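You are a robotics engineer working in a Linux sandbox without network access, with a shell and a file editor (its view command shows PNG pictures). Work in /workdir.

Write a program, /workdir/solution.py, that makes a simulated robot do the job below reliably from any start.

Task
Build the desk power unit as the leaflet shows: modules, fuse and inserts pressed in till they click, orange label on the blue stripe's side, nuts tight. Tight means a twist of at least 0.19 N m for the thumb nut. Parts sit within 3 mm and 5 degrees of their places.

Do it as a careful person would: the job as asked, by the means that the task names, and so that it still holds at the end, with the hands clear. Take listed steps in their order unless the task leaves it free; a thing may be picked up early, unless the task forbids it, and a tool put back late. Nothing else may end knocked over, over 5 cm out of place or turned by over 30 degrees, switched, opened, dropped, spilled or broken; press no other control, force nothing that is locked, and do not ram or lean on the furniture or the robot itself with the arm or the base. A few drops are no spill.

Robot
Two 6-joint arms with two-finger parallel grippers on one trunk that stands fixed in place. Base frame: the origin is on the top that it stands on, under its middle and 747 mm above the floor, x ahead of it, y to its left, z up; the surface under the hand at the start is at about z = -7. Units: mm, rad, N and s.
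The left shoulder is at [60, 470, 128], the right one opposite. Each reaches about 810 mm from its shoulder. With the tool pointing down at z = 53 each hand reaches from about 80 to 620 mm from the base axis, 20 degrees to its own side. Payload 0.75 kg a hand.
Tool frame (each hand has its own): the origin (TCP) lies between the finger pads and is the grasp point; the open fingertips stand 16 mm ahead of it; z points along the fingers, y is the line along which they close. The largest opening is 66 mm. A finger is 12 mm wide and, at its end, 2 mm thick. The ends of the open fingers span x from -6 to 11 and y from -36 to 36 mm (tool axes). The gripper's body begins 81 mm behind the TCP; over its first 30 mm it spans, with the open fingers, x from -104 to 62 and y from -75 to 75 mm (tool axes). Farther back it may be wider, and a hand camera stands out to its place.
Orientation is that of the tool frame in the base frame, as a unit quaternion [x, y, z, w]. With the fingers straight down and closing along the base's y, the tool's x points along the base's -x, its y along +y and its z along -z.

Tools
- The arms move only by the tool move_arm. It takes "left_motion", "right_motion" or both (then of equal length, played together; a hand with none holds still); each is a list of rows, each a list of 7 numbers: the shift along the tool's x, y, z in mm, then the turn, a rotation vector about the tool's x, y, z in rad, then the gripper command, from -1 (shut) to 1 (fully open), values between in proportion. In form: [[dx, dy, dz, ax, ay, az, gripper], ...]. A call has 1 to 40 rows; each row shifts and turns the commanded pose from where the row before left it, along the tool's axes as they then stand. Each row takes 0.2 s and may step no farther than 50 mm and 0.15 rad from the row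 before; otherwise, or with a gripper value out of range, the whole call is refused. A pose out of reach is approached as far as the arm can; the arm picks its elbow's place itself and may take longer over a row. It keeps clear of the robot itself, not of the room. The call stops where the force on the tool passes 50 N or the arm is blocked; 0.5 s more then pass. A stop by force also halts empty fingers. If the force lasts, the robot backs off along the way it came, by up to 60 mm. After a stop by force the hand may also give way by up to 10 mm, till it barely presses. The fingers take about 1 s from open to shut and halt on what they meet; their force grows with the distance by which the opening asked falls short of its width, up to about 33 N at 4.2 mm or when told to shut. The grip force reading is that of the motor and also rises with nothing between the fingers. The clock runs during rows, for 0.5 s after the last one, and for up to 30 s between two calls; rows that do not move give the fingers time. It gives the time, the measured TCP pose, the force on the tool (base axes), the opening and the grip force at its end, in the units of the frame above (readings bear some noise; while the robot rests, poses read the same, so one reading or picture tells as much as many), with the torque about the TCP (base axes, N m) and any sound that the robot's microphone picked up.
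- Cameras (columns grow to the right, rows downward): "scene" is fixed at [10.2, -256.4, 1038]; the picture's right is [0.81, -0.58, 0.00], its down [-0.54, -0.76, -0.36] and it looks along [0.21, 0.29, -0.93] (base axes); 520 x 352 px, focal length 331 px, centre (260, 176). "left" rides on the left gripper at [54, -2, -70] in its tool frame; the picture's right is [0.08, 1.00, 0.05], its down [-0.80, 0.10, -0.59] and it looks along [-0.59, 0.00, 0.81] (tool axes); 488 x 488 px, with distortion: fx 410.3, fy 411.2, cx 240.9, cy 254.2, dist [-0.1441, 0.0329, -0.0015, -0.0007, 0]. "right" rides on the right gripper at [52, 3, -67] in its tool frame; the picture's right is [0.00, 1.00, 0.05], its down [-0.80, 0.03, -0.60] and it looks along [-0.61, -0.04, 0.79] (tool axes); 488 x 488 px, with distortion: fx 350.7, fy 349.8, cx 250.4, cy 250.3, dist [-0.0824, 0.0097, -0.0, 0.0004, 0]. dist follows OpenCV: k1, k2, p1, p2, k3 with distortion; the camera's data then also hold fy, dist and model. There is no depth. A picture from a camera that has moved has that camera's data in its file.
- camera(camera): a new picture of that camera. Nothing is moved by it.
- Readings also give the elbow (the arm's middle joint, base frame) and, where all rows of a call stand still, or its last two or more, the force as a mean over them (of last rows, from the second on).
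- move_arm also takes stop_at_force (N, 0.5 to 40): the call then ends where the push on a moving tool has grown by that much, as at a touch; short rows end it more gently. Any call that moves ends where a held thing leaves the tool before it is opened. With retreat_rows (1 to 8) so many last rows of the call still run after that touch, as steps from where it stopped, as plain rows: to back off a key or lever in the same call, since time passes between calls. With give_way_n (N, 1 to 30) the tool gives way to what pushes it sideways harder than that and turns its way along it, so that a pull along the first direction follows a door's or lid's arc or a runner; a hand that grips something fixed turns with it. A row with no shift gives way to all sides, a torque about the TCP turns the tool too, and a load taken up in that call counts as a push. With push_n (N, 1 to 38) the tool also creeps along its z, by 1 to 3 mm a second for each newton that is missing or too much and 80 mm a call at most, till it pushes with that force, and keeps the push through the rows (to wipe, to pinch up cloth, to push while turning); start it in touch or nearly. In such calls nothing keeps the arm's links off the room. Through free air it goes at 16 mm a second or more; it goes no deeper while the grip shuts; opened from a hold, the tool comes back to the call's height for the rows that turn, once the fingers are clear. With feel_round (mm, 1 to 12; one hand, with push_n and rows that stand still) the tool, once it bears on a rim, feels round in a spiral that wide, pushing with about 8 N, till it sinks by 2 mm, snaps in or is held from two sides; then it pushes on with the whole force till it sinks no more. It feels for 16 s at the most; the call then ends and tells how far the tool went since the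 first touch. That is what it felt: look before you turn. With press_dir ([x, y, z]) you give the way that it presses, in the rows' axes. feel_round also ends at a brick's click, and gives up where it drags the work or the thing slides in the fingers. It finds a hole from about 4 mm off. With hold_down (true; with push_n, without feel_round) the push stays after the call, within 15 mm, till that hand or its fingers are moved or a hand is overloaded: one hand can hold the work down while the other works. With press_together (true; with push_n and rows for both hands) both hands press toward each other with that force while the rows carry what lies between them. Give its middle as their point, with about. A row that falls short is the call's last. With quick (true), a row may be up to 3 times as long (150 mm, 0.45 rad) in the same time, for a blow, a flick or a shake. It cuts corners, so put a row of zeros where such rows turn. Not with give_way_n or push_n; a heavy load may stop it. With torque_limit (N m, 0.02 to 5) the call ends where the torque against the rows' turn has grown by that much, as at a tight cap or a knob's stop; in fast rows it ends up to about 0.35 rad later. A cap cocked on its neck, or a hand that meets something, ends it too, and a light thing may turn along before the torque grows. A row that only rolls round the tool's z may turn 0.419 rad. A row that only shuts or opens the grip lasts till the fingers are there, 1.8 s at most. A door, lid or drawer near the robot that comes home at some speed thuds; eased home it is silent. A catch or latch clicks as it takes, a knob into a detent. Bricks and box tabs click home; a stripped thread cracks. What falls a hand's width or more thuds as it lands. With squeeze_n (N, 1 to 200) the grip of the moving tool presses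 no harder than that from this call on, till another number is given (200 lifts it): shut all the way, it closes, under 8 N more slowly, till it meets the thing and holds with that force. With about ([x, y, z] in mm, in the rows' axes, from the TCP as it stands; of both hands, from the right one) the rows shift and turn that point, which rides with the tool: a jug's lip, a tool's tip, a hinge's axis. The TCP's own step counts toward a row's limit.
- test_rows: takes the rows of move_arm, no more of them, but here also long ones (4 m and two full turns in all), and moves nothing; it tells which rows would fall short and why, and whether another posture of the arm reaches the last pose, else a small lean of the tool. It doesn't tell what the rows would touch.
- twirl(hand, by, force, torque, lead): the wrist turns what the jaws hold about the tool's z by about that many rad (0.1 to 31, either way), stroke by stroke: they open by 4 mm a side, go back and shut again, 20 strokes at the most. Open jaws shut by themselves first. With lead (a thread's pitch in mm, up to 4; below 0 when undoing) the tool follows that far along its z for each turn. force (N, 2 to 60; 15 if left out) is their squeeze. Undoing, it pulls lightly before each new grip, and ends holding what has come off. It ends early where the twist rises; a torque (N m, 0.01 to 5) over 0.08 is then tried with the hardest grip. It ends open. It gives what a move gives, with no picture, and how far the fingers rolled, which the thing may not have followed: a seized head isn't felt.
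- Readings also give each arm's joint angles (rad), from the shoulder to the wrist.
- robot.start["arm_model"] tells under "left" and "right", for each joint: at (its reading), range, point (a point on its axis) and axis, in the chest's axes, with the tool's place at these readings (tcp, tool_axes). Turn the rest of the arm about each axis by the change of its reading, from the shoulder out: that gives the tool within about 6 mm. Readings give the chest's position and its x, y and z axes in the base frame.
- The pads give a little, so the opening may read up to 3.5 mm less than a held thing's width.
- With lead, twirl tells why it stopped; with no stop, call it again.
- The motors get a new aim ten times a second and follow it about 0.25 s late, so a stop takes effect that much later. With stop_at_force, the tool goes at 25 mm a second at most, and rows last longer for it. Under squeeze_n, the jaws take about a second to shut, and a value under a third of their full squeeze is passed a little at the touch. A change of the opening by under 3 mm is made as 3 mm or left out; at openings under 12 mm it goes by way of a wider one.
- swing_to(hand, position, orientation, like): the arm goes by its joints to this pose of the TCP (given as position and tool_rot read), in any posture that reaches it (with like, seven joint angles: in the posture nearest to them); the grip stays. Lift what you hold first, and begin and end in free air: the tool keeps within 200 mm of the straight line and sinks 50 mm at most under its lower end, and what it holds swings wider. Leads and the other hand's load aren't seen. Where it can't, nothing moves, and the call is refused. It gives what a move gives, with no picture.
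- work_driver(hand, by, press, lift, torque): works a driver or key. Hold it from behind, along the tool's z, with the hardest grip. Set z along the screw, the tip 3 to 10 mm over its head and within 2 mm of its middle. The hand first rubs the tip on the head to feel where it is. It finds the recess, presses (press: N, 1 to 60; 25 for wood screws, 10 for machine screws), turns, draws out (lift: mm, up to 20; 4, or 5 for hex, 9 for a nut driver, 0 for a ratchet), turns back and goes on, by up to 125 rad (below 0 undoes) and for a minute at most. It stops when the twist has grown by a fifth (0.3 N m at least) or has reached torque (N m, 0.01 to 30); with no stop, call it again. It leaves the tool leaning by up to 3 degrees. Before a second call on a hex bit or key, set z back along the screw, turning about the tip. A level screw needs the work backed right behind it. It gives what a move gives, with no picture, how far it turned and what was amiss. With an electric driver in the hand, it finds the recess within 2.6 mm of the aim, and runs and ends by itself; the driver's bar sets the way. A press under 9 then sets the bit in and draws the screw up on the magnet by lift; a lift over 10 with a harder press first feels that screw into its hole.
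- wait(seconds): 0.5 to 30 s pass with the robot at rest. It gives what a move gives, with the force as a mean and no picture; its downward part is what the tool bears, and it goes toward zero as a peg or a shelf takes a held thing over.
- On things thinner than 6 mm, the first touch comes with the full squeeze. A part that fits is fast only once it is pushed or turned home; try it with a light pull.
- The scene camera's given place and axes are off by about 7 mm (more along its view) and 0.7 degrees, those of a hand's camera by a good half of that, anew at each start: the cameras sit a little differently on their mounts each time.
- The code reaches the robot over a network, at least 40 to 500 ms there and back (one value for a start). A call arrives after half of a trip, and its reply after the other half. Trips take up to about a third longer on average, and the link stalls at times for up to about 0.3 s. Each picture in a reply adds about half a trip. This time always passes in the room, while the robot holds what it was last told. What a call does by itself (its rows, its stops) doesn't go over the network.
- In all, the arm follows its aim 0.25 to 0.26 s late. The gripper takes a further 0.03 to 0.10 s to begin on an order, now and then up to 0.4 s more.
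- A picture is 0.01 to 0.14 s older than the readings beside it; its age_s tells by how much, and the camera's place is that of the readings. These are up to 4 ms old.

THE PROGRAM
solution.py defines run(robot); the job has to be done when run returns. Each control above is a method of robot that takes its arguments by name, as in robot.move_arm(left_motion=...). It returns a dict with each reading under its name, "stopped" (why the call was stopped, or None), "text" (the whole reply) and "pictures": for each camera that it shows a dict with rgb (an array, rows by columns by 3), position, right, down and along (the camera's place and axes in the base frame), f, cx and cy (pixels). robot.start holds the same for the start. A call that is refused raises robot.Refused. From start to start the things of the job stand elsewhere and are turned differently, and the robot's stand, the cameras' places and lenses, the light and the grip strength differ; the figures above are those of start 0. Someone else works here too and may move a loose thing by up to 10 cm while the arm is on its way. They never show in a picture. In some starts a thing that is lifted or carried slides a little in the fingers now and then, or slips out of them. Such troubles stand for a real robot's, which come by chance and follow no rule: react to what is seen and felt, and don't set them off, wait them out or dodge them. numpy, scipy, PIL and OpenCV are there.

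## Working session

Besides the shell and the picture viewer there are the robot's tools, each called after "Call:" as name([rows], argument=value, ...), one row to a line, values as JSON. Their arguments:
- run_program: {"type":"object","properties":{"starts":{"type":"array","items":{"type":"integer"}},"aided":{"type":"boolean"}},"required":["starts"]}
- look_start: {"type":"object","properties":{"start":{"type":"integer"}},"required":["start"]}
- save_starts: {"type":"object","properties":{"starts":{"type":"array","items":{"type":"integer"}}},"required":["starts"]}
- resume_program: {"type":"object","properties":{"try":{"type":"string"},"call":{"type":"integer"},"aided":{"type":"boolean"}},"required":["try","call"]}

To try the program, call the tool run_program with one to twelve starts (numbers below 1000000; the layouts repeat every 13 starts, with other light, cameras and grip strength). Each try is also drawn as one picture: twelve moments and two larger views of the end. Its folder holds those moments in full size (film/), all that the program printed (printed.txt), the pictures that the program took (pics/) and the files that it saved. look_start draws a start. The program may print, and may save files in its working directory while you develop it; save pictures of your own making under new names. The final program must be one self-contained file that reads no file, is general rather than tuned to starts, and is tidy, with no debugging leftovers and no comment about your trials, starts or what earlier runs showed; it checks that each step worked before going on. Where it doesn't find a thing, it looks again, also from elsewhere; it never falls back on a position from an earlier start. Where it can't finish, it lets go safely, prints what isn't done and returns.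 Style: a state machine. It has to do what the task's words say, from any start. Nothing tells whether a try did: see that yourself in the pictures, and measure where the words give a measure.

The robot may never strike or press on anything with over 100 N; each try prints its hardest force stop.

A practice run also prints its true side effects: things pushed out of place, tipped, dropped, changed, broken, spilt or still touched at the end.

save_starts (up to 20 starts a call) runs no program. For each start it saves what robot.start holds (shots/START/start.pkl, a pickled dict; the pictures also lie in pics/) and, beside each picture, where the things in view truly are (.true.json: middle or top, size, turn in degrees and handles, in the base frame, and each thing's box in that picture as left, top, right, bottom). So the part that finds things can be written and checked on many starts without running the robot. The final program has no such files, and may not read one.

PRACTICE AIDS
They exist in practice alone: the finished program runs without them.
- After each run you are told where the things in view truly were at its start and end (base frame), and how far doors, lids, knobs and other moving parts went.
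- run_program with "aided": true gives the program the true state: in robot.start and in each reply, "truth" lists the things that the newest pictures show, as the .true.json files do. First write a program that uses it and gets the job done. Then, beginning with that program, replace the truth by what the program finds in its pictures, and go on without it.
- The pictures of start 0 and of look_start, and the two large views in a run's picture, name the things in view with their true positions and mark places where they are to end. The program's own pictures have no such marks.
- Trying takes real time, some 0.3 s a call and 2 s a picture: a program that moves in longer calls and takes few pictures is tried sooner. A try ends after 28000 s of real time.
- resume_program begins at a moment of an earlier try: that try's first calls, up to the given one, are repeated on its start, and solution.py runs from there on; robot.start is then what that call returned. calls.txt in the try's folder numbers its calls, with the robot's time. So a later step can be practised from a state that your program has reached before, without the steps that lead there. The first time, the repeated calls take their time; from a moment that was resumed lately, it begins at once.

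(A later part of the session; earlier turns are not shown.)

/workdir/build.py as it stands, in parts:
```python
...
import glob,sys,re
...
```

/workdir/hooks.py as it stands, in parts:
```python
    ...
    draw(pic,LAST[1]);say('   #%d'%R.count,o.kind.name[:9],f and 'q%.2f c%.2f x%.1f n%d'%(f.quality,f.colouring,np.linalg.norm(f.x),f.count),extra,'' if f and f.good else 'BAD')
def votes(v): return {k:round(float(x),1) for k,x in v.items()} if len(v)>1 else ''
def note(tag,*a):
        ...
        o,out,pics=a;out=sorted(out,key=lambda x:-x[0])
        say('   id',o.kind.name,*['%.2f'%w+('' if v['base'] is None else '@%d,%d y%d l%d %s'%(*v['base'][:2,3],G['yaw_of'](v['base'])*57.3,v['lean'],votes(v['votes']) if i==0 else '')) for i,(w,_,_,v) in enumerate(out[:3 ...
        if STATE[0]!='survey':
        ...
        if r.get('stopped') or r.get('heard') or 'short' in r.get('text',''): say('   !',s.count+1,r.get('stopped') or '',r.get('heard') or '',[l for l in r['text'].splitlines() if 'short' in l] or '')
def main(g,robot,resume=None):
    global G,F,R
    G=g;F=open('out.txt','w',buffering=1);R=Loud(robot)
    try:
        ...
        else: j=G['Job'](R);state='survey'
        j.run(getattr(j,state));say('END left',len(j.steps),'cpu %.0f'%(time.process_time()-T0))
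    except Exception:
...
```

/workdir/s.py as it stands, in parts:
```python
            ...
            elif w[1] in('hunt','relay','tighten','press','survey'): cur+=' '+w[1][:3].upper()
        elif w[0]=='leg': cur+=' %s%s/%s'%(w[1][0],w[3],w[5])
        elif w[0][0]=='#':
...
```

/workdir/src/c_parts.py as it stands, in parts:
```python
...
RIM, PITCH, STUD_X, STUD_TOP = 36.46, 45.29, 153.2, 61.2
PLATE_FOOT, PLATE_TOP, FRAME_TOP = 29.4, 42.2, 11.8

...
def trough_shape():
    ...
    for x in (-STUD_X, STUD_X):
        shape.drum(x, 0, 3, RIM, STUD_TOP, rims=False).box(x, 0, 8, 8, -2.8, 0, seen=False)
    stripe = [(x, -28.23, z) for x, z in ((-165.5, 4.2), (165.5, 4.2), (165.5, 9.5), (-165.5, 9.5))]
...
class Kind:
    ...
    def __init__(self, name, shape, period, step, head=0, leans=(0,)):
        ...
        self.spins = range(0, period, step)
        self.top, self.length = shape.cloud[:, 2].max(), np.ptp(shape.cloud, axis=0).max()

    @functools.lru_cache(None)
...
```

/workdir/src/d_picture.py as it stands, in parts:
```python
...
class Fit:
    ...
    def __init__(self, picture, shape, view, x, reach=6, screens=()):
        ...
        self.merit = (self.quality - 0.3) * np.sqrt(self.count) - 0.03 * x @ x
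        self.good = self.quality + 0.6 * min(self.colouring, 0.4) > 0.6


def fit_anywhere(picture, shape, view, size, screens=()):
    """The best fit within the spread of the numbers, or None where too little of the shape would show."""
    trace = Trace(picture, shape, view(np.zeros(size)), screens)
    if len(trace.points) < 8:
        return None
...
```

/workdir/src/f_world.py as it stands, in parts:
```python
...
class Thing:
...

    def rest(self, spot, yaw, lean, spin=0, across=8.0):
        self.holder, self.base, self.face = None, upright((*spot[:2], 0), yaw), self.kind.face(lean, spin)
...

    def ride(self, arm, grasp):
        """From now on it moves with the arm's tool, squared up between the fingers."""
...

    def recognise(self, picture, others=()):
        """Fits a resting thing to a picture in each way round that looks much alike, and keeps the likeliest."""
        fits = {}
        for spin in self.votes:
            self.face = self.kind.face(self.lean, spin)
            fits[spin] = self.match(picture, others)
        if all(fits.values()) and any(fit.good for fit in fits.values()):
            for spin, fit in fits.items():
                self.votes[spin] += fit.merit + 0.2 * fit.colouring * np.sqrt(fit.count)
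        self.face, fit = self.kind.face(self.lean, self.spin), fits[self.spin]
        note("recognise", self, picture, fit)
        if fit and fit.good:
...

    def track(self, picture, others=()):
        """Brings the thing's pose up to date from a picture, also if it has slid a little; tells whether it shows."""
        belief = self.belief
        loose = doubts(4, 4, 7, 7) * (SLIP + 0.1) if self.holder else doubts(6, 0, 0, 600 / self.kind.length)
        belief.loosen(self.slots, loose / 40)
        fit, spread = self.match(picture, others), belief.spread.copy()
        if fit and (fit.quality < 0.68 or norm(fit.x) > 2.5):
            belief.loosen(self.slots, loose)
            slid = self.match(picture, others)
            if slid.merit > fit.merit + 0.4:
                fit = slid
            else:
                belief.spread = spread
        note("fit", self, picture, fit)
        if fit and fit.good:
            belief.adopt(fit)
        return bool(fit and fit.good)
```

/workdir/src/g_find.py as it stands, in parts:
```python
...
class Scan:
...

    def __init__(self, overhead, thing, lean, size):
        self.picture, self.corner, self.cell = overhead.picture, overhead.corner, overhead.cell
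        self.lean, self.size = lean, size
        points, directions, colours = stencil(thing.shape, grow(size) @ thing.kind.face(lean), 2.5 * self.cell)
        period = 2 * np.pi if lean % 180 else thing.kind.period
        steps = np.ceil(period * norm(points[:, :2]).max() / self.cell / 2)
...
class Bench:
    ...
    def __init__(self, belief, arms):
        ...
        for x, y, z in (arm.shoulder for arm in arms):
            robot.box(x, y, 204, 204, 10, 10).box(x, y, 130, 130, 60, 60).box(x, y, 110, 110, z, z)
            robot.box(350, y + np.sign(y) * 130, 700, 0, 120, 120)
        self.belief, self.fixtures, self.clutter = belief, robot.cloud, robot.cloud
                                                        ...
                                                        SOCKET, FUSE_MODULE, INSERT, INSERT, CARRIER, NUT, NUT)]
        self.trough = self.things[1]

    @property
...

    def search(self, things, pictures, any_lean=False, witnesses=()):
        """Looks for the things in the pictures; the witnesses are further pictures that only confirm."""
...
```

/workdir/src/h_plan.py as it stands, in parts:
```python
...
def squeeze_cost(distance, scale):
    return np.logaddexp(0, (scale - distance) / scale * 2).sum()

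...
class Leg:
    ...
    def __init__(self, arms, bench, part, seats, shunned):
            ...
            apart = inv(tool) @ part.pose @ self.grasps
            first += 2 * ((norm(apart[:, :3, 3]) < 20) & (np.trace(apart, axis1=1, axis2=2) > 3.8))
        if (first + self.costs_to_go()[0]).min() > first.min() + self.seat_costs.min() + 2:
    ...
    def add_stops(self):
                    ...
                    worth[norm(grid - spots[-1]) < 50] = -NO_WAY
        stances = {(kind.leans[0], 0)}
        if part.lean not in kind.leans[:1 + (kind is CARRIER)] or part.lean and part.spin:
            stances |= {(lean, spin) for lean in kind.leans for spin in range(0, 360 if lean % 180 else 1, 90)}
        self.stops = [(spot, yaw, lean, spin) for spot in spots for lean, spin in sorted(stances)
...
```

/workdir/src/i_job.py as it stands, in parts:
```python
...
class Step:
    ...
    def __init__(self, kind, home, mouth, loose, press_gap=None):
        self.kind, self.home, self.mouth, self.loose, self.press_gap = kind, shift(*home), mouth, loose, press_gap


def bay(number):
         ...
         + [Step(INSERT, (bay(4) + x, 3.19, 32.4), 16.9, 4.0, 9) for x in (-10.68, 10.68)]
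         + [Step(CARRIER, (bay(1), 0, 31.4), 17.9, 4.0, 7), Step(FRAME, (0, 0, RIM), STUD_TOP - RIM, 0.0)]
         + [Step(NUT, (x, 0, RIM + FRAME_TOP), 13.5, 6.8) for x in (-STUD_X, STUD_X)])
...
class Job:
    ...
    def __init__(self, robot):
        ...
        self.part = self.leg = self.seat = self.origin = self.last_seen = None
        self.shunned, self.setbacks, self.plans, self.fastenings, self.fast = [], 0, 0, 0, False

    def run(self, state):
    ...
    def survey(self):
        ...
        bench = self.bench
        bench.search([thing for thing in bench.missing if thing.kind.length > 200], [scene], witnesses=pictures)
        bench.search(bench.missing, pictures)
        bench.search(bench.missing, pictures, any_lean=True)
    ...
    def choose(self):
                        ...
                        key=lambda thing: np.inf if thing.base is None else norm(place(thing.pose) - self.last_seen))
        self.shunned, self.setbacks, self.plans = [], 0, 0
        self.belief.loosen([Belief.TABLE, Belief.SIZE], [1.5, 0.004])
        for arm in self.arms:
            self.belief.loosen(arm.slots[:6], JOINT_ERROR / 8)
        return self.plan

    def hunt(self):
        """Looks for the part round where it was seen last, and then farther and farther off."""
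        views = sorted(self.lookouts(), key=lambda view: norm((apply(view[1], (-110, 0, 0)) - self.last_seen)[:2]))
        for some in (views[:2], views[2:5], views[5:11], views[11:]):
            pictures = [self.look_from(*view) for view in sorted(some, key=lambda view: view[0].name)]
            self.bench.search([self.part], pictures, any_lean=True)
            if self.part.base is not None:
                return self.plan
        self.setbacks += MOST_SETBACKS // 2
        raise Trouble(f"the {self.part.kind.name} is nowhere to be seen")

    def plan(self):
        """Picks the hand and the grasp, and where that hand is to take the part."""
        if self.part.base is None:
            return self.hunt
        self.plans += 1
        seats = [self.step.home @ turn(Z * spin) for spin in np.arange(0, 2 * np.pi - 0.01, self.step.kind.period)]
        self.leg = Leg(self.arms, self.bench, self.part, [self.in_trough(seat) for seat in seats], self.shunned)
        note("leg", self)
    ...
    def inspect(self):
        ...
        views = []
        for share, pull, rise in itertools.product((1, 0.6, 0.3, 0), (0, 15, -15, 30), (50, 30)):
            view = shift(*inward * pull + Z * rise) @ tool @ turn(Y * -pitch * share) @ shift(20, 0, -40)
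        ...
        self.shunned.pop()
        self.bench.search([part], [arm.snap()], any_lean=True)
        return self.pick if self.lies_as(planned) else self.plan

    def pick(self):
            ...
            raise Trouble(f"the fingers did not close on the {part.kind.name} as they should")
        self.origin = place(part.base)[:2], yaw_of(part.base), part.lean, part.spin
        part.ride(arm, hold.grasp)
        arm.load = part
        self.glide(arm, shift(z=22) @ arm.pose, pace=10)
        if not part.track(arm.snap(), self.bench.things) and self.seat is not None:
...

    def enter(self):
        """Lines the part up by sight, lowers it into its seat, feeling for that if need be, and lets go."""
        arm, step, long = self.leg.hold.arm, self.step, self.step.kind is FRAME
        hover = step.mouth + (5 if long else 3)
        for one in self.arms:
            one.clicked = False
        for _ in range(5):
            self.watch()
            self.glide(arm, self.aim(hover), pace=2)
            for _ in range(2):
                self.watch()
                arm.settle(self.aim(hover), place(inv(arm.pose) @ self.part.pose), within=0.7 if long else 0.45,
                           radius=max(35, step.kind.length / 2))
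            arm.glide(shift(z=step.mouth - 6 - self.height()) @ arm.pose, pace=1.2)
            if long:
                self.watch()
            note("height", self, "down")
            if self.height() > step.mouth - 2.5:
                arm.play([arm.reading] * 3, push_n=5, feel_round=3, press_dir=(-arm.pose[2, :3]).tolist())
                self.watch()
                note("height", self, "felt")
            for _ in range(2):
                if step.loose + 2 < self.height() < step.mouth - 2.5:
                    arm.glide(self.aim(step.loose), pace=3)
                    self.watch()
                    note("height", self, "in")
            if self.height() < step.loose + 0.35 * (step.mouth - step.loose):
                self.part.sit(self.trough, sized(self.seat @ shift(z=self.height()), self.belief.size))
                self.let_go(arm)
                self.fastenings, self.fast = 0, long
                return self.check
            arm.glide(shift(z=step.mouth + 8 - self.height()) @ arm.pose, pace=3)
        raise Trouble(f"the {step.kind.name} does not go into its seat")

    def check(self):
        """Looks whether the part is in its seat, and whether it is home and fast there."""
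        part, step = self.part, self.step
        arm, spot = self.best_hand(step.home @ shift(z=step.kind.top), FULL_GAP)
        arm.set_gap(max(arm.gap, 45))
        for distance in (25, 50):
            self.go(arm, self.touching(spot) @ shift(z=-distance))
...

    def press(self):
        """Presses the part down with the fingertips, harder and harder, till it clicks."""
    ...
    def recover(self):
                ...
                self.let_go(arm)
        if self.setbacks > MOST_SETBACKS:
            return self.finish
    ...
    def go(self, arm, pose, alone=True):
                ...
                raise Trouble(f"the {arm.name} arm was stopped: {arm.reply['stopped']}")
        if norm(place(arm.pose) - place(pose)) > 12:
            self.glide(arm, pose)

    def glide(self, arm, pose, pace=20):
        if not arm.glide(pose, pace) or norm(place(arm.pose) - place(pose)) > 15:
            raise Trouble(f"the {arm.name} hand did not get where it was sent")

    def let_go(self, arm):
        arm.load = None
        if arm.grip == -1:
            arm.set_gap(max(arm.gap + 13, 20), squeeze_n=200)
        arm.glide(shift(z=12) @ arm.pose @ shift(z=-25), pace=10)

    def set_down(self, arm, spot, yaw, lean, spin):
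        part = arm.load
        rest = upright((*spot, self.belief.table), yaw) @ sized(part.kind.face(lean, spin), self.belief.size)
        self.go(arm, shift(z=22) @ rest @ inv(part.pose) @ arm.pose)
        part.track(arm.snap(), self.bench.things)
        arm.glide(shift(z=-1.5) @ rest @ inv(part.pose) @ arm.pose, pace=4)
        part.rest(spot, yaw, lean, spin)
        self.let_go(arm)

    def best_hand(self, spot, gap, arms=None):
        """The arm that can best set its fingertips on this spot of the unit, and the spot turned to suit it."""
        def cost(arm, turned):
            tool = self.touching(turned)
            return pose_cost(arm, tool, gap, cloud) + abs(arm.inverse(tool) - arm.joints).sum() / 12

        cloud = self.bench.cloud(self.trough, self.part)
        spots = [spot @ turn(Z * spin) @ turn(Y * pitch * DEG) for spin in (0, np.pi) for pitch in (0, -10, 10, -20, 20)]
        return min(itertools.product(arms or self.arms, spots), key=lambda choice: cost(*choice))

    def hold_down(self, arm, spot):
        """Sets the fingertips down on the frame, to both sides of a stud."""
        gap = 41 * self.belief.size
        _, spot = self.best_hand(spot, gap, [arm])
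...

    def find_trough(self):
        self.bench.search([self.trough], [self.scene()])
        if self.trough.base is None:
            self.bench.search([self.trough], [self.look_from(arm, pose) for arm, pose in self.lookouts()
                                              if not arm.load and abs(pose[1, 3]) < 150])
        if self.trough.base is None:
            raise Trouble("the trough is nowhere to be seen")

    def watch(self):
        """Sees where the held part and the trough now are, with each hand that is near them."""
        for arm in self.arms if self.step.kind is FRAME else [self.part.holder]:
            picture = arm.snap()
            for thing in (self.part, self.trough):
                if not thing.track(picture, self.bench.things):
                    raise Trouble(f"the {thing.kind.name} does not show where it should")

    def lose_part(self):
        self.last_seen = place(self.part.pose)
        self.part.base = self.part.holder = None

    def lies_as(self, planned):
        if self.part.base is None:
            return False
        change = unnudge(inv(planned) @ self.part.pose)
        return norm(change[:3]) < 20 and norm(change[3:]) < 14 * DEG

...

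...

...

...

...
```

```bash
cd /workdir && cat > t3.py <<'E'
import glob,re,sys,collections
R=collections.defaultdict(list)
for d in sorted(glob.glob('runs/%s*'%sys.argv[1])):
    for l in open(d+'/out.txt'):
        w=l.split()
        if w and w[0]=='==': st=w[1];call=int(w[w.index('call')+1])
        elif w and w[0]=='id':
            p=l.split(' | ');m=re.match(r'([\d.]+)@',p[2])
            if m: R[st,p[1],'false' if d.endswith('44') and call>779 else ''].append(float(m[1]))
for k,v in sorted(R.items()): print(k,len(v),sorted(v)[:6] if not k[2] else sorted(v))
E
python t3.py 026
```

```text
('hunt', 'network insert', '') 1 [1.26]
('hunt', 'thumb nut', 'false') 19 [0.75, 0.76, 0.76, 0.76, 0.79, 0.79, 0.79, 0.79, 0.8, 0.8, 0.83, 0.85, 0.86, 0.86, 0.9, 0.9, 0.9, 0.9, 0.9]
('inspect', 'charger module', '') 23 [1.29, 1.34, 1.36, 1.36, 1.37, 1.37]
('inspect', 'cover frame', '') 10 [0.99, 1.06, 1.22, 1.22, 1.24, 1.25]
('inspect', 'data module', '') 13 [1.34, 1.37, 1.42, 1.43, 1.43, 1.44]
('inspect', 'fuse carrier', '') 26 [0.98, 0.98, 0.99, 1.02, 1.1, 1.16]
('inspect', 'fuse module', '') 11 [1.06, 1.11, 1.14, 1.15, 1.16, 1.17]
('inspect', 'network insert', '') 36 [0.77, 0.84, 1.14, 1.15, 1.16, 1.17]
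('inspect', 'socket module', '') 23 [1.2, 1.35, 1.39, 1.4, 1.4, 1.4]
('inspect', 'switch module', '') 14 [1.34, 1.36, 1.37, 1.37, 1.4, 1.41]
('inspect', 'thumb nut', '') 23 [0.94, 1.0, 1.02, 1.06, 1.07, 1.14]
('inspect', 'thumb nut', 'false') 9 [0.76, 0.79, 0.79, 0.82, 0.84, 0.84, 0.85, 0.88, 0.94]
('recover', 'socket trough', '') 16 [1.01, 1.12, 1.14, 1.15, 1.15, 1.16]
('recover', 'socket trough', 'false') 2 [1.13, 1.17]
('survey', 'charger module', '') 10 [1.29, 1.31, 1.34, 1.35, 1.37, 1.38]
('survey', 'cover frame', '') 10 [1.21, 1.22, 1.23, 1.25, 1.26, 1.32]
('survey', 'data module', '') 10 [1.3, 1.36, 1.36, 1.38, 1.38, 1.39]
('survey', 'fuse carrier', '') 10 [0.94, 1.09, 1.09, 1.17, 1.17, 1.18]
('survey', 'fuse module', '') 10 [1.07, 1.11, 1.13, 1.14, 1.2, 1.25]
('survey', 'leaflet', '') 10 [1.29, 1.34, 1.38, 1.38, 1.4, 1.4]
('survey', 'network insert', '') 20 [1.06, 1.1, 1.13, 1.15, 1.15, 1.16]
('survey', 'parts holder', '') 10 [1.34, 1.38, 1.39, 1.4, 1.43, 1.44]
('survey', 'socket module', '') 20 [1.23, 1.26, 1.27, 1.27, 1.27, 1.3]
('survey', 'socket trough', '') 10 [1.15, 1.21, 1.22, 1.25, 1.31, 1.32]
('survey', 'switch module', '') 10 [1.29, 1.29, 1.29, 1.33, 1.34, 1.36]
('survey', 'thumb nut', '') 20 [1.03, 1.09, 1.13, 1.15, 1.15, 1.16]
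```

```bash
cd /workdir && ls runs/026_start45 | grep -v '^f0\|^state' ; ls runs | tail -5; head -c 600 runs/026_start45/printed.txt; grep -h "meet the robot" runs/026_*/out.txt | cut -c1-330 | head -5; du -sh runs; df -h . | tail -1
```

```text
calls.txt
film
film.png
log.pkl
out.txt
pics
printed.txt
solution.py
026_start46
026_start47
026_start48
026_start49
026_start50
Setback: the right hand did not get where it was sent.
   ! 200   ["right hand out of reach, approached as far as the arm can: row 2 (row 2: the arm would meet the robot's body; short by 4.0 mm and 0.0 rad)"]
   ! 209   ["right hand out of reach, approached as far as the arm can: row 2 (row 2: the arm would meet the robot's body; short by 4.0 mm and 0.0 rad)"]
   ! 393   ["right hand out of reach, approached as far as the arm can: row 3 (row 3: the arm would meet the robot's body; short by 4.0 mm and 0.0 rad)"]
   ! 301   ["right hand out of reach, approached as far as the arm can: row 3 (row 3: the arm would meet the robot's body; short by 15.0 mm and 0.0 rad)"]
   ! 307   ["right hand out of reach, approached as far as the arm can: row 4 (row 4: the arm would meet the robot's body; short by 21.0 mm and 0.07 rad)"]
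3.8G	runs
/dev/vda        252G  5.3G   76G   7% /
```

```bash
cd /workdir && grep -B1 '!!' v/all.txt | grep -v '^--' | cut -c1-210 | grep -v 'thumb nut'
```

```text
fusec@480 t854 l-46/8.6 l-46/6.8 d19 f15 i23 d14 i18
    !!the left hand did not get where it was sent l-46/6.8 BAD#553fus
    !!the fuse carrier sits badly in the fingers BAD#556fus l-46/8.8 l-46/10.7 BAD#573fus
    !!the fuse carrier sits badly in the fingers BAD#576fus l-46/12.6 l45/17.9 REL l-46/8.6 d15 i13 i7 c5 PRE snap c1 q0.38
sockm@192 t377 r30/5.2 [200   ["right hand out of reach, approached as far as the arm can: r]
    !!the right hand did not get where it was sent r30/7.2 [209   ["right hand out of reach, approached as far as the arm can: r]
    !!the right hand did not get where it was sent r30/7.9 REL r0/2.0 d21 i3 c1 PRE snap c-0 q0.62
thumn@702 t1361 r0/5.0 REL l0/2.0 d13 BAD#743thu
    !!the right hand did not get where it was sent r-31/16.5 HUN r-0/12.1 HUN r-0/5.0 HUN r-1/12.3 HUN r-0/5.0 BAD#952thu HUN r-16/13.5 BAD#960thu HUN r0/5.0 r-0/27.6 HUN l-1/25.9 HUN l1/13.0 HUN r0/5.0 HUN r1/
    !!the right hand did not get where it was sent q0.36
netwi@424 t828 r-5/10.9 r4/15.8 r12/17.3 [436  7 : the force on the tool passed its limit at 50 N ]
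    !!the right hand did not get where it was sent r-42/19.0 d16 f16 d15 f-0 c1 PRE snap c-0 q0.49
charm@297 t545 r-0/2.9 [301   ["right hand out of reach, approached as far as the arm can: r]
    !!the right hand did not get where it was sent r15/3.8 [307   ["right hand out of reach, approached as far as the arm can: r]
    !!the right hand did not get where it was sent r-0/5.0 [313   ["right hand out of reach, approached as far as the arm can: r]
    !!the right hand did not get where it was sent r15/5.7 [319   ["right hand out of reach, approached as far as the arm can: r]
    !!the right hand did not get where it was sent r0/6.9 [325   ["right hand out of reach, approached as far as the arm can: r]
    !!the right hand did not get where it was sent r15/7.7 [331   ["right hand out of reach, approached as far as the arm can: r]
    !!the right hand did not get where it was sent r0/8.9 [337   ["right hand out of reach, approached as far as the arm can: r]
    !!the right hand did not get where it was sent r15/9.7 [343   ["right hand out of reach, approached as far as the arm can: r]
    !!the right hand did not get where it was sent r-0/10.0 REL r0/2.0 d28 f2 c3 PRE snap c0 q0.62
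```

```bash
cd /workdir && for k in 'switch mo' 'fuse modu' 'network i'; do for d in runs/026_*; do echo -n "${d##*start}: "; grep "#.* $k .*{" $d/out.txt | sed -E 's/.*\{(.*)\}.*/\1/; s/[0-9]+: //g' | tr '\n' '|'; echo; done | paste - -; done; grep -h 'id | socket trough' runs/026_*/out.txt | grep -o '{.*}' | cut -c1-30 | head -30 | paste - - - - -
```

```text
40: 34.7, 30.4|19.2, 16.1|	42: 35.0, 32.6|
43: 17.3, 15.7|	44: 37.3, 34.1|17.1, 15.2|
45: 32.5, 30.1|15.7, 13.9|	46: 33.8, 29.5|
47: 30.3, 28.0|18.0, 16.1|	48: 35.7, 40.0|
49: 32.7, 29.3|	50: 38.3, 34.4|
40: 25.8, 23.3|	42: 21.6, 19.0|
43: 21.3, 22.3|	44: 18.1, 18.6|
45: 23.2, 23.4|34.5, 35.6|	46: 22.6, 25.1|
47: 20.4, 21.6|	48: 29.5, 24.9|
49: 23.3, 21.7|	50: 23.9, 20.4|
40: 18.5, 15.3, 18.0, 15.3|11.6, 7.3, 9.3, 7.8|19.4, 12.9, 16.6, 12.9|	42: 18.1, 13.2, 16.8, 12.8|10.4, 6.7, 7.9, 6.9|19.3, 14.3, 17.8, 13.9|10.9, 5.7, 8.0, 6.7|
43: 19.2, 13.5, 17.8, 13.0|10.5, 6.0, 8.2, 6.4|18.3, 12.8, 15.9, 13.0|	44: 11.0, 7.5, 10.6, 7.5|12.0, 6.2, 8.9, 7.3|17.8, 10.9, 15.8, 10.7|12.2, 5.7, 8.7, 6.3|
45: 6.3, 9.7, 5.5, 9.6|7.8, 11.6, 7.3, 15.5|16.7, 12.4, 16.4, 12.5|11.0, 5.3, 6.9, 5.0|	46: 22.8, 17.8, 22.2, 17.8|12.1, 5.8, 8.4, 6.4|19.6, 15.5, 18.9, 15.6|11.2, 6.5, 8.3, 6.6|
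47: 14.4, 9.3, 12.5, 9.3|18.8, 11.2, 15.4, 11.6|17.8, 11.8, 15.7, 10.9|11.7, 5.7, 8.6, 5.8|	48: 18.6, 12.2, 16.1, 13.0|20.7, 13.6, 17.2, 13.4|
49: 22.8, 15.1, 20.2, 15.2|20.3, 13.5, 17.3, 14.6|	50: 21.2, 15.3, 20.8, 15.3|11.7, 5.9, 8.7, 6.5|22.1, 13.6, 19.2, 13.5|
{0: 68.1, 180: 62.1}	{0: 78.0, 180: 68.3}	{0: 87.6, 180: 74.6}	{0: 97.2, 180: 81.1}	{0: 67.5, 180: 56.1}
{0: 59.2, 180: 48.8}	{0: 66.2, 180: 53.5}	{0: 73.3, 180: 58.1}	{0: 58.9, 180: 50.1}	{0: 69.1, 180: 57.6}
{0: 78.3, 180: 64.3}	{0: 10.0, 180: 7.0}	{0: 20.1, 180: 14.6}	{0: 64.7, 180: 54.6}	{0: 71.4, 180: 58.2}
{0: 63.8, 180: 53.3}	{0: 52.9, 180: 44.3}	{0: 57.4, 180: 66.9}	{0: 69.6, 180: 57.1}	{0: 62.2, 180: 73.9}
{0: 68.8, 180: 83.6}	{0: 75.4, 180: 93.2}	{0: 82.2, 180: 102.8}	{0: 88.8, 180: 112.5}	{0: 95.3, 180: 122.1}
{0: 102.0, 180: 131.7}	{0: 108.7, 180: 141.4}	{0: 115.2, 180: 151.1}		
```

```bash
cd /workdir && cp -r src old/src_v3 && cat > e1.py <<'E'
from ed import *
# ---- things
between('f','    def rest(self','    def ride(self','''    def rest(self, spot, yaw, lean, spin=0, floor=0.0):
        """From now on it lies at about this spot, so high over the table, in this stance or one that looks alike."""
        self.holder, self.base, self.face = None, upright((*spot[:2], floor), yaw), self.kind.face(lean, spin)
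        leans = [other for other in self.kind.leans if abs(other - lean) < 20]
        self.votes = {(other, (spin + more) % 360): 0.0 for other in leans for more in self.kind.spins}
        self.votes[lean, spin] = 0.4 / len(leans)
        turned = min(10, 700 / self.kind.length)
        up, tilt = (3, turned / 2) if floor else (0.5, 2) if lean > 45 else (0.2, 0.03)
        self.belief.loosen(self.slots, doubts(8, up, tilt, turned), 0)

    @property
    def stance(self):
        """The likeliest lean and spin."""
        return max(self.votes, key=self.votes.get)

''')
between('f','    def recognise(self','        note("recognise"','''    def recognise(self, picture, others=()):
        """Fits a resting thing to a picture in each of the stances that look alike, and keeps the likeliest."""
        fits = {}
        for stance in self.votes:
            self.face = self.kind.face(*stance)
            fits[stance] = self.match(picture, others)
        if all(fits.values()) and any(fit.good for fit in fits.values()):
            for stance, fit in fits.items():
                self.votes[stance] += fit.merit + 0.2 * fit.colouring * np.sqrt(fit.count)
        self.face, fit = self.kind.face(*self.stance), fits[self.stance]
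''')
between('f','    def track(self',None,'''    def track(self, picture, others=()):
        """Brings the thing's pose up to date from a picture, also if all of it has slid a little.
        Tells how clearly it shows, from 0 to 1."""
        belief = self.belief
        loose = doubts(4, 4, 7, 7) * (SLIP + 0.1) if self.holder else doubts(6, 0, 0, 600 / self.kind.length)
        belief.loosen(self.slots, loose / 40)
        fit, spread = self.match(picture, others), belief.spread.copy()
        if fit and (fit.quality < 0.68 or norm(fit.x) > 2.5):
            belief.loosen(self.slots, loose)
            slid = self.match(picture, others)
            if slid.merit > fit.merit + 0.4 and slid.share_moved(self.view_at(picture, belief.x)) > 0.6:
                note("say", "   slid", fit.quality, slid.quality, (slid.root @ slid.x)[self.slots] * [1, 1, 1, 57, 57, 57])
                fit = slid
            else:
                belief.spread = spread
        note("fit", self, picture, fit)
        if not (fit and fit.good):
            return 0.0
        belief.adopt(fit)
        return fit.quality
''')
sub('d','''        self.good = self.quality + 0.6 * min(self.colouring, 0.4) > 0.6
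''','''        self.good = self.quality + 0.6 * min(self.colouring, 0.4) > 0.6

    def share_moved(self, before):
        """The share of the points that lay clearly elsewhere in an earlier view."""
        old, new = (self.trace.picture.project(apply(view, self.trace.points)) for view in (before, self.view))
        return (norm(new - old) > 1.5).sum() / max(len(old), 1)
''')
# ---- finding
sub('g','''    def __init__(self, overhead, thing, lean, size):
        self.picture, self.corner, self.cell = overhead.picture, overhead.corner, overhead.cell
        self.lean, self.size = lean, size
        points, directions, colours = stencil(thing.shape, grow(size) @ thing.kind.face(lean), 2.5 * self.cell)
''','''    def __init__(self, overhead, thing, lean, floor, size):
        self.picture, self.corner, self.cell = overhead.picture, overhead.corner, overhead.cell
        self.lie, self.size = (lean, floor), size
        pose = shift(z=floor) @ grow(size) @ thing.kind.face(lean)
        points, directions, colours = stencil(thing.shape, pose, 2.5 * self.cell)
''')
sub('g','''            robot.box(x, y, 204, 204, 10, 10).box(x, y, 130, 130, 60, 60).box(x, y, 110, 110, z, z)
''','''            for width, height in ((204, 10), (136, 55), (136, 90), (132, z), (126, z + 50)):
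                robot.box(x, y, width, width, height, height)
''')
sub('g','''        self.trough = self.things[1]
''','''        self.trough, self.built = self.things[1], []
''')
between('g','    def search(self',None,'''    def search(self, things, pictures, any_lean=False, floors=(0,), witnesses=(), least=0.75):
        """Looks for the things in the pictures, on the table or on higher floors of the unit. The witnesses are
        further pictures that only confirm, and a find has to be worth more than the least."""
        scans = {thing.kind: [] for thing in things}
        for picture in pictures:
            overhead = Overhead(picture, self.belief)
            for thing in {thing.kind: thing for thing in things}.values():
                doubt = np.sqrt(self.belief.spread.diagonal()[thing.size_slots].sum())
                steps = np.array([-1.1, 0, 1.1] if doubt * thing.kind.length > 8 else [0])
                sizes = thing.size_at(self.belief.x) + doubt * steps
                leans = thing.kind.leans if any_lean or thing.kind is HOLDER else thing.kind.leans[:1]
                scans[thing.kind] += [Scan(overhead, thing, *how) for how in itertools.product(leans, floors, sizes)]
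        for thing in things:
            self.identify(thing, self.guesses(thing, scans[thing.kind]), pictures, witnesses, least)

    def guesses(self, thing, scans):
        """The likeliest free places, each with its score, turn, lean and floor, and the pictures that show it best."""
        def is_free(spot, floor):
            if floor:
                return norm(below - spot).min() < 12 and norm(twins - spot).min(initial=99) > radius
            return norm(taken - spot).min(initial=99) > radius

        taken, radius = self.cloud(thing)[len(self.clutter):, :2], min(thing.kind.width / 2, 24)
        twins = np.reshape([other.pose[:2, 3] for other in self.built if other.kind is thing.kind], (-1, 2))
        below = self.trough.cloud[:, :2] if any(scan.lie[1] for scan in scans) else None
        found = []
        for scan in scans:
            alike = [other for other in scans if (other.lie, other.size) == (scan.lie, scan.size)]
            for peak in scan.peaks:
                if is_free(peak, scan.lie[1]):
                    views = sorted(((*other.near(peak), other.picture) for other in alike), key=lambda view: -view[0])
                    best, spot, yaw, _ = views[0]
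                    score = best + sum(np.clip(view[0], -0.1, 0.3) for view in views[1:2] + views[2:][-2:]) / 2
                    found.append((score, spot, yaw, scan.lie, [view[3] for view in views[:3] if view[0] >= best / 2]))
        kept = []
        for guess in sorted(found, key=lambda guess: -guess[0]):
            if all(guess[0] > 0.6 * other[0] and (norm(guess[1] - other[1]) > 20 or guess[3] != other[3])
                   for other in kept):
                kept.append(guess)
        if kept and thing.kind is TROUGH:
            score, spot, yaw, *rest = kept[0]
            kept[1:1] = [(score, spot + turn(Z * yaw)[:2, 0] * off, yaw, *rest) for off in (-PITCH, PITCH)]
        return kept[:3 + len({scan.lie[1] for scan in scans})]

    def identify(self, thing, guesses, pictures, witnesses, least):
        """Fits the thing where it was thought to be and at each guess, and keeps the best, if that is good enough."""
        def weigh(score, pictures):
            further = sorted(witnesses, key=lambda picture: -thing.share_in(picture))[:5]
            fits = [fit for fit in (thing.recognise(picture, self.things) for picture in pictures + further) if fit]
            worth = sum((fit.quality + 0.4 * fit.colouring - 0.004 * fit.x @ fit.x) * fit.count for fit in fits)
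            worth = worth / (1 + sum(fit.count for fit in fits)) + score / 4
            outcomes.append((worth * any(fit.good for fit in fits), belief.x, belief.spread, dict(vars(thing))))
            belief.x, belief.spread = x.copy(), spread.copy()

        belief = self.belief
        x, spread = belief.x.copy(), belief.spread.copy()
        outcomes = [(least, x, spread, {**vars(thing), "base": None})]
        if thing.base is not None:
            weigh(guesses[0][0] + 0.1 if guesses else 0, pictures)
        for score, spot, yaw, (lean, floor), best in guesses:
            for quarter in range(4 if thing.kind.length < 50 and lean % 180 else 1):
                thing.rest(spot, yaw + quarter * np.pi / 2, lean, floor=floor)
                weigh(score, best)
        note("identify", thing, outcomes, pictures)
        _, belief.x, belief.spread, state = max(outcomes, key=lambda outcome: outcome[0])
        vars(thing).update(state)
''')
sub('c','''        self.top, self.length = shape.cloud[:, 2].max(), np.ptp(shape.cloud, axis=0).max()
''','''        self.top, (_, self.width, self.length) = shape.cloud[:, 2].max(), np.sort(np.ptp(shape.cloud, axis=0))
''')
sub('c','PLATE_FOOT, PLATE_TOP, FRAME_TOP = 29.4, 42.2, 11.8','FEET, PLATE_FOOT, PLATE_TOP, FRAME_TOP = 2.8, 29.4, 42.2, 11.8')
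sub('c','8, 8, -2.8, 0','8, 8, -FEET, 0')
# ---- planning
sub('h','''    return np.logaddexp(0, (scale - distance) / scale * 2).sum()''','''    return np.logaddexp(0, (scale - distance) / scale * 2).sum() + np.maximum(-distance, 0).sum()''')
sub('h','first += 2 * ((norm','first += 3 * ((norm')
sub('h','''        stances = {(kind.leans[0], 0)}
        if part.lean not in kind.leans[:1 + (kind is CARRIER)] or part.lean and part.spin:
''','''        stances, (lean, spin) = {(kind.leans[0], 0)}, part.stance
        if abs(lean - kind.leans[0]) > 20 or lean and spin:
''')
# ---- job
sub('i','Step(CARRIER, (bay(1), 0, 31.4), 17.9, 4.0, 7)','Step(CARRIER, (bay(1), 0, 31.4), 18.8, 4.0, 7)')
sub('i','''        self.shunned, self.setbacks, self.plans, self.fastenings, self.fast = [], 0, 0, 0, False
''','''        self.shunned, self.floors, self.fast = [], [0], False
        self.setbacks = self.plans = self.fastenings = self.clarity = 0
''')
sub('i','[scene], witnesses=pictures)','[scene],\n                     witnesses=pictures, least=0.95)')
sub('i','''        self.shunned, self.setbacks, self.plans = [], 0, 0
''','''        self.shunned, self.floors, self.setbacks, self.plans = [], [0], 0, 0
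''')
between('i','    def hunt(self','    def plan(self','''    def hunt(self):
        """Looks for the part round where it was seen last, and then farther and farther off."""
        views = sorted(self.lookouts(), key=lambda view: norm((apply(view[1], (-110, 0, 0)) - self.last_seen)[:2]))
        pictures = []
        for some in (views[:3], views[3:6], views[6:12], views[12:], []):
            pictures += [self.look_from(*view) for view in sorted(some, key=lambda view: view[0].name)]
            self.bench.search([self.part], pictures[-len(some):], True, self.floors, least=0.95 if some else 0.75)
            if self.part.base is not None:
                self.seat = min(self.step.seats, key=lambda seat: norm(rotvec(self.offset(seat))))
                return self.settle_in() if self.is_in() else self.plan
        self.setbacks += MOST_SETBACKS // 2
        raise Trouble(f"the {self.part.kind.name} is nowhere to be seen")

''')
sub('i','''        seats = [self.step.home @ turn(Z * spin) for spin in np.arange(0, 2 * np.pi - 0.01, self.step.kind.period)]
''','''        seats = self.step.seats
''')
sub('i','''shift(*home), mouth, loose, press_gap
''','''shift(*home), mouth, loose, press_gap
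        self.seats = [self.home @ turn(Z * spin) for spin in np.arange(0, 2 * np.pi - 0.01, kind.period)]
''')
sub('i','(0, 15, -15, 30), (50, 30)','(0, 15, -15, 30, -30), (50, 30)')
sub('i','''        self.bench.search([part], [arm.snap()], any_lean=True)
''','''        self.bench.search([part], [arm.snap()], True, {0, part.base[2, 3]}, least=max(0.75, 0.9 - self.plans / 80))
''')
sub('i','''        self.origin = place(part.base)[:2], yaw_of(part.base), part.lean, part.spin
        part.ride(arm, hold.grasp)
        arm.load = part
''','''        self.origin = place(part.base)[:2], yaw_of(part.base), *part.stance, part.base[2, 3]
        part.ride(arm, hold.grasp)
        arm.load = part
        arm.clicked = self.other(arm).clicked = False
''')
between('i','    def enter(self','    def press(self','''    def enter(self):
        """Lines the part up by sight, lowers it into its seat, feeling for that if need be, and lets go."""
        arm, step = self.leg.hold.arm, self.step
        self.clarity = 0
        for attempt in range(7):
            self.line_up(arm, turn(Z * 2.4 * attempt)[:3, 0] * min(attempt, 3) / 4)
            hover = arm.pose[2, 3]
            self.lower(arm, feel=step.kind is not NUT or attempt % 2)
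            if self.is_in():
                state = self.settle_in()
                self.let_go(arm)
                return state
            arm.glide(shift(z=hover + 7 - arm.pose[2, 3]) @ arm.pose, pace=3)
        self.put_back(arm)
        if step.kind is FUSE_MODULE:
            self.part.votes[self.part.stance] -= 3
        raise Trouble(f"the {step.kind.name} does not go into its seat")

    def check(self):
        """Looks whether the part is in its seat, and whether it is home and fast there."""
        part, step = self.part, self.step
        arm, spot = self.best_hand(step.home @ shift(z=step.kind.top), FULL_GAP)
        arm.set_gap(max(arm.gap, 45))
        for distance in (25, 50):
            self.go(arm, self.touching(spot) @ shift(z=-distance))
            picture = arm.snap()
            part.sit(self.trough, sized(self.seat @ shift(z=self.height() / 2), self.belief.size))
            if self.trough.track(picture, self.bench.things) and part.track(picture, self.bench.things):
                break
        else:
            self.lose_part(fell=True)
            raise Trouble(f"the {step.kind.name} does not show in its seat")
        note("height", self, "check")
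        self.fast |= self.has_clicked()
        if self.fast and self.height() < 2:
            self.bench.things.remove(part)
            self.bench.built.append(part)
            self.trough.shape = self.trough.shape.joined(part.shape, place(step.home))
            self.steps.pop(0)
            return self.choose
        self.fastenings += 1
        if self.fastenings % 4:
            return self.tighten if step.kind is NUT else self.press
        if self.height() > step.loose + 3 and not self.has_clicked():
            part.rest(place(part.pose), yaw_of(part.pose), 0, floor=part.pose[2, 3] - self.belief.table)
        raise Trouble(f"the {step.kind.name} does not go home")

''')
between('i','''        for arm in self.arms:
            if arm.load and arm.gap < 3:''','        if self.setbacks > MOST_SETBACKS:','''        for arm in self.arms:
            if arm.load and arm.gap < 3:
                arm.load = None
                self.lose_part(fell=True)
            if arm.load and self.has_clicked():
                arm.load = None
                self.settle_in()
            if arm.load:
                self.put_back(arm)
            elif arm.pose[2, 3] < 120:
                self.let_go(arm)
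''')
sub('i','''        if norm(place(arm.pose) - place(pose)) > 12:
            self.glide(arm, pose)

    def glide(self, arm, pose, pace=20):
        if not arm.glide(pose, pace) or norm(place(arm.pose) - place(pose)) > 15:
            raise Trouble(f"the {arm.name} hand did not get where it was sent")
''','''        if norm(place(arm.pose) - place(pose)) > 12:
            self.glide(arm, pose, within=45)

    def glide(self, arm, pose, pace=20, within=15):
        if not arm.glide(pose, pace) or norm(place(arm.pose) - place(pose)) > within:
            raise Trouble(f"the {arm.name} hand did not get where it was sent")

    def line_up(self, arm, aside):
        """Brings the held part to just over its seat's mouth, and so far aside."""
        kind = self.step.kind
        hover, within = (self.step.mouth + 5, 0.7) if kind is FRAME else (self.step.mouth + 3, 0.45)
        self.watch()
        self.glide(arm, shift(*aside) @ self.aim(hover), pace=2)
        for _ in range(2):
            self.watch()
            foot = place(inv(arm.pose) @ self.part.pose)
            arm.settle(shift(*aside) @ self.aim(hover), foot, within, radius=max(35, kind.length / 2))

    def lower(self, arm, feel):
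        """Lowers the held part into its seat as far as it goes freely."""
        step = self.step
        arm.glide(shift(z=step.mouth - 6 - self.height()) @ arm.pose, pace=1.2)
        if step.kind is FRAME:
            self.watch()
        note("height", self, "down")
        if feel and self.height() > step.mouth - 2.5:
            arm.play([arm.reading] * 3, push_n=5, feel_round=3, press_dir=(-arm.pose[2, :3]).tolist())
            self.watch()
            note("height", self, "felt")
        for _ in range(2):
            if step.loose + 2 < self.height() < step.mouth - 2.5 and self.is_in_line():
                arm.glide(self.aim(step.loose), pace=3)
                self.watch()
                note("height", self, "in")
''')
sub('i','''    def set_down(self, arm, spot, yaw, lean, spin):
        part = arm.load
        rest = upright((*spot, self.belief.table), yaw)''','''    def put_back(self, arm):
        arm.glide(shift(z=35) @ arm.pose, pace=6)
        self.set_down(arm, *self.origin)

    def set_down(self, arm, spot, yaw, lean, spin, floor=0.0):
        part = arm.load
        rest = upright((*spot, self.belief.table + floor), yaw)''')
sub('i','        part.rest(spot, yaw, lean, spin)\n','        part.rest(spot, yaw, lean, spin, floor)\n')
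between('i','    def find_trough(self','    def lies_as(self','''    def find_trough(self):
        before = self.trough.base
        self.bench.search([self.trough], [self.scene()])
        if self.trough.base is None:
            self.trough.base = before
            self.bench.search([self.trough], [self.look_from(arm, pose) for arm, pose in self.lookouts()
                                              if not arm.load and abs(pose[1, 3]) < 200])
        if self.trough.base is None:
            self.trough.base = before
            raise Trouble("the trough is nowhere to be seen")

    def watch(self):
        """Sees where the held part and the trough now are, with each hand that is near them."""
        for arm in self.arms if self.step.kind is FRAME else [self.part.holder]:
            picture = arm.snap()
            clarity = self.part.track(picture, self.bench.things)
            if not clarity or arm.load and clarity < self.clarity - 0.25:
                raise Trouble(f"the {self.part.kind.name} has shifted in the fingers")
            if not self.trough.track(picture, self.bench.things):
                raise Trouble("the trough does not show where it should")
            if arm.load:
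                self.clarity = max(self.clarity, clarity)

    def lose_part(self, fell=False):
        """Forgets where the part is; one that fell may lie on the unit or in its seat."""
        step = self.step
        self.last_seen = place(self.part.pose)
        self.part.base = self.part.holder = None
        if fell:
            levels = step.home[2, 3] + step.loose, step.home[2, 3] + step.mouth / 2, RIM, RIM + FRAME_TOP
            self.floors = {0, *(4 * round((FEET + level) * self.belief.size / 4) for level in levels)}

    def settle_in(self):
        """Takes note that the part lies in its seat; gives the state that follows."""
        self.part.sit(self.trough, sized(self.seat @ shift(z=self.height()), self.belief.size))
        self.fastenings, self.fast = 0, self.step.kind is FRAME
        return self.check

    def has_clicked(self):
        return bool(self.step.press_gap) and any(arm.clicked for arm in self.arms)

    def is_in_line(self):
        offset = self.offset(self.seat)
        return norm(offset[:2, 3]) < 5.5 and norm(rotvec(offset)) < 20 * DEG

    def is_in(self):
        return self.is_in_line() and self.height() < self.step.loose + 0.35 * (self.step.mouth - self.step.loose)

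''')
sub('i','''    def height(self):''','''    def offset(self, seat):
        return inv(self.in_trough(seat)) @ self.part.pose

    def height(self):''')
sub('i','apply(inv(self.in_trough(self.seat)) @ self.part.pose, ends)','apply(self.offset(self.seat), ends)')
sub('hooks.py',"""'@%d,%d y%d l%d %s'%(*v['base'][:2,3],G['yaw_of'](v['base'])*57.3,v['lean'],""","""'@%d,%d,%d y%d l%d %s'%(*v['base'][:3,3],G['yaw_of'](v['base'])*57.3,max(v['votes'],key=v['votes'].get)[0],""")
sub('hooks.py',"return {k:round(float(x),1) for k,x in v.items()} if len(v)>1 else ''","return '{'+' '.join('%d/%d:%.1f'%(*k,x) for k,x in v.items())+'}' if len(v)>1 else ''")
E
python e1.py && cat t_find.py fake.py | head -80
```

```text
from dev import *
import sys,dev
N={}
def note(tag,o,out,*g):
  if tag=='identify': N[o]=sorted([(int(100*x[0]),place(x[3]['base'])) for x in out[1:]],key=lambda x:-x[0])
dev.note=note
for n in sys.argv[1:]:
    n=int(n) if n.isdigit() else n
    B,A,P,T=survey(n);W=Bench(B,A.values());t0=time.time()
    W.search(W.things[:3],P[-1:],witnesses=P[:-1]);t1=time.time();W.search(W.missing,P[:-1]);out=[]
    for o in W.things:
        C=[trest(t) for t in T if t['name']==o.kind.name];tag=o.kind.name[:3]+o.kind.name.split()[-1][0].upper()
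        false=[w for w,p in N[o] if min(norm((c[0]-p)[:2]) for c in C)>40]
        s='%s%s'%(tag,N[o][0][0] if N[o] else '')+('/%d'%false[0] if false else '')
        if o.base is None: s+=' MISSING'
        else:
            st=o.base@nudge(B.x[o.slots]);c=min(C,key=lambda c:norm((c[0]-place(st))[:2]));d=norm((c[0]-place(st))[:2])
            e=wrap(yaw_of(st)+o.spin*DEG*(o.lean==0)-c[1],o.kind.period if o.lean==0 or o.kind is HOLDER else np.pi/2 if o.kind is CARRIER else 2*np.pi)/DEG
            if d>(14 if o.kind is not LEAFLET else 30) or (abs(e)>11 and o.kind is not NUT) or (o.lean and o.spin): s+='(d%.0f y%.0f s%d)'%(d,e,o.spin)
        out.append(s)
    print(n,'%.0f+%.0fs'%(t1-t0,time.time()-t1),'sz%+.3f'%(B.size-[t for t in T if t['name']=='cover frame'][0]['size'][0]/338),*out,flush=True)
# dev: kinematic stand-in with blind vision for smoke tests:  python fake.py START(13..24)
import sys,os,numpy as np,dev,hooks
from dev import util,tool,nudge,place,norm,Rotation
n=int(sys.argv[1]);T=dev.survey(n)[3] if n>12 else util.truth(n)
g={'__name__':'sol'};exec(compile(open('/workdir/solution.py').read(),'solution.py','exec'),g)
class Fake:
    Refused=type('Refused',(Exception,),{})
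    def __init__(s,n): s.start=util.start(n);s.r=dict(s.start);s.r['pictures']={};s.r['stopped']=None;s.T={h:tool(s.start,h) for h in('left','right')}
    def camera(s,camera): return {'pictures':{camera:s.start['pictures'][camera]}}
    def move_arm(s,**k):
        st=hooks.STATE[0];s.r['heard']='snap' if st=='press' else None;s.r['stopped']='torque' if 'torque_limit' in k else None
        for h in s.T:
            for row in k.get(h+'_motion',[]):
                assert norm(np.array(row[:3]))<=50 and(norm(np.array(row[3:6]))<=.15 or norm(np.array(row[:5]))<1e-6 and abs(row[5])<.419),row
                s.T[h]=s.T[h]@nudge(np.array(row[:6]));s.r[h+'_finger_gap']=33+33*row[6] if row[6]>-1 else 24.3 if st=='tighten' else J[0].leg.hold.width;s.r['time']+=.2
            s.r[h+'_position']=place(s.T[h]);s.r[h+'_tool_rot']=Rotation.from_matrix(s.T[h][:3,:3]).as_quat();s.r[h+'_ft_torque']=[0,0,.5*(s.r[h+'_finger_gap']<26)]
        s.r['time']+=.8;return dict(s.r)
J=[];init=g['Job'].__init__
def i2(s,r): init(s,r);J.append(s);s.belief.x[1]=[t for t in T if t['name']=='cover frame'][0]['size'][0]/338
g['Job'].__init__=i2;g['DEAD_BAND']*=0
def search(s,things,*a,**k):
    for o in things:
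        if o.base is None:
            t=[t for t in T if t['name']==o.kind.name][0];T.remove(t);c,y,_=dev.trest(t)
            if t['name']=='leaflet': s.belief.x[2]=t['size'][0]/425;c=c+19*np.array([np.cos(y),np.sin(y),0])
            o.rest(c,y,o.kind.leans[0])
g['Bench'].search=search;g['Bench'].carve_clutter=lambda s,p:0;g['Thing'].track=lambda *a:True
g['Thing'].recognise=lambda *a:type('F',(),{'good':True});hooks.save=lambda *a:0;hooks.Log.put=lambda *a:0
d='/tmp/fake_start%d'%n;os.makedirs(d,exist_ok=True);os.chdir(d)
g['run'](Fake(n))
```

```bash
cd /workdir && cat ex.py | head -30; python - <<'E'
from ed import *
sub('t_find.py',"witnesses=P[:-1])","witnesses=P[:-1],least=.95)")
sub('t_find.py',"            st=o.base@","            o.lean,o.spin=o.stance;st=o.base@")
E
python build.py dev && (python fake.py 19 2>&1 | tail -3; tail -2 /tmp/fake_start19/out.txt; grep -c TROUBLE /tmp/fake_start19/out.txt; grep '  leg' /tmp/fake_start19/out.txt | cut -c1-60 | paste - -) & cd /workdir; sleep 1; python t_find.py 13 16 19 22; wait
```

```text
# exploration helpers
import pickle,time
from kin import *
class Log:
    def __init__(s,robot): s.r=robot;s.start=robot.start;s.Refused=robot.Refused;s.f=open('log.pkl','wb');s.count=0;s.put('start',{},robot.start)
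    def put(s,n,k,r):
        import cv2
        r=dict(r);r['pictures']={c:{**p,'rgb':cv2.imencode('.png',p['rgb'])[1]} for c,p in r.get('pictures',{}).items()}
        pickle.dump((n,k,r),s.f);s.f.flush()
    def note(s,*a): pickle.dump(('note',a,{}),s.f)
    def __getattr__(s,n):
        def f(**k):
            r=getattr(s.r,n)(**k);s.put(n,k,r);s.count+=1;return r
        return f
def load(d,first=False):
    import cv2
    out=[];f=open(d+'/log.pkl','rb')
    while True:
        try: x=pickle.load(f)
        except Exception: return out
        for p in x[2].get('pictures',{}).values(): p['rgb']=cv2.imdecode(p['rgb'],1)
        out.append(x)
        if first and x[1].get('camera')=='scene': return out
class Arm:
    def __init__(s,robot,h):
        s.robot=robot;s.h=h;s.r=robot.start;s.cmd=pose(s.r,h);s.g=1
    def play(s,poses,g=None,**k):
        if g is not None: s.g=g
        rows=[];p,R=s.cmd
        for q,Q in poses:
== finish  call 622 t1004 cpu23
END left 0 cpu 23
0
  leg right pitch 15 cost 5.7 [ 210.2 -281.5   37.3] sq None	  leg left pitch 0 cost 2.0 [252.6  31.5  38.4] sq 0 
  leg left pitch 0 cost 2.0 [429.1 170.4  38.4] sq 1 	  leg left pitch 0 cost 2.0 [202.  158.6  38.4] sq 0 
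  leg right pitch 30 cost 4.9 [ 218.  -383.3   35.5] sq 0 	  leg left pitch 15 cost 2.7 [339.6 319.   37.3] sq 0 
  leg left pitch 30 cost 4.9 [270.8 356.8  35.5] sq 1 	  leg right pitch -40 cost 10.0 [ 628.6 -212.2   11.7] sq 0 
  leg right pitch -5 cost 10.9 [ 344.7 -382.3   12.4] sq Non	  leg right pitch -40 cost 7.8 [ 310.  -373.4   11.7] sq 0 
  leg right pitch -1 cost 11.6 [ 514.5 -286.4   11.5] sq Non	  leg right pitch -46 cost 8.6 [ 310.  -374.8   10.4] sq 0 
  leg left pitch 0 cost 2.0 [191.  -63.8  10.3] sq 0 	  leg left pitch 0 cost 2.0 [404.  449.4  12.2] sq 3 
  leg right pitch 0 cost 2.0 [ 318.5 -230.4   12.2] sq 11 	
13 8+18s sz-0.012 covF136 socT125/105 leaL127/70(d32 y-0 s0) parH140 swiM130 datM104(d15 y-1 s0) chaM132 socM137 socM131 fusM101(d13 y89 s0) netI124 netI120 fusC111 thuN123 thuN93
16 6+15s sz-0.000 covF129 socT130/113 leaL133/84 parH148 swiM145 datM147 chaM144 socM140 socM136 fusM119/0 netI133 netI122 fusC123/0 thuN128 thuN109/83
19 6+14s sz-0.004 covF135 socT131/114 leaL139/58 parH136 swiM137 datM137 chaM140 socM138 socM136 fusM116 netI118 netI99 fusC121(d5 y-15 s0) thuN122 thuN102/94
22 7+20s sz-0.009 covF127 socT134/115 leaL141/64 parH144 swiM143 datM147 chaM148 socM147 socM136 fusM127 netI125 netI120 fusC124 thuN123 thuN119
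```

```bash
cd /workdir && python - <<'E'
from ed import *
sub('hooks.py','''def main(g,robot''','''    def __getattr__(s,n):
        f=Log.__getattr__(s,n)
        def g(**k):
            for a in (JOB[0].arms if JOB and n=='move_arm' and RNG else ()):
                if a.name+'_motion' not in k: continue
                if not a.load: DROP.pop(a.name,0);continue
                DROP[a.name]=DROP.get(a.name,RNG.integers(2,9) if RNG.random()<.35 else -1)-1
                if DROP[a.name]==0:
                    say('DROP',a.load.kind.name,STATE[0],a.load.pose[:3,3])
                    for v in (min(1,(a.gap+10-33.2)/32.8),-1): f(**{a.name+'_motion':[[0]*6+[v]]})
            return f(**k)
        return g
JOB=[];DROP={};RNG=None
def main(g,robot''')
sub('hooks.py','global G,F,R\n','global G,F,R,RNG\n    n=int(os.getcwd().split("start")[-1].split("_")[0]);RNG=np.random.default_rng(n) if 1000<=n<2000 else None\n')
sub('hooks.py','        j.run(getattr','        JOB.append(j);j.run(getattr')
sub('s.py',"        elif w[0]=='leg'","        elif w[0]=='DROP': cur+=' DROP:'+w[3]\n        elif w[0]=='slid' and 0: cur+=' sl'\n        elif w[0]=='leg'")
E
python build.py dev
python -c "print([(n,n%13) for n in (51,52,54,58,61,1001,1003,1007,1009,1012)])"
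```

```text
[(51, 12), (52, 0), (54, 2), (58, 6), (61, 9), (1001, 0), (1003, 2), (1007, 6), (1009, 8), (1012, 11)]
```

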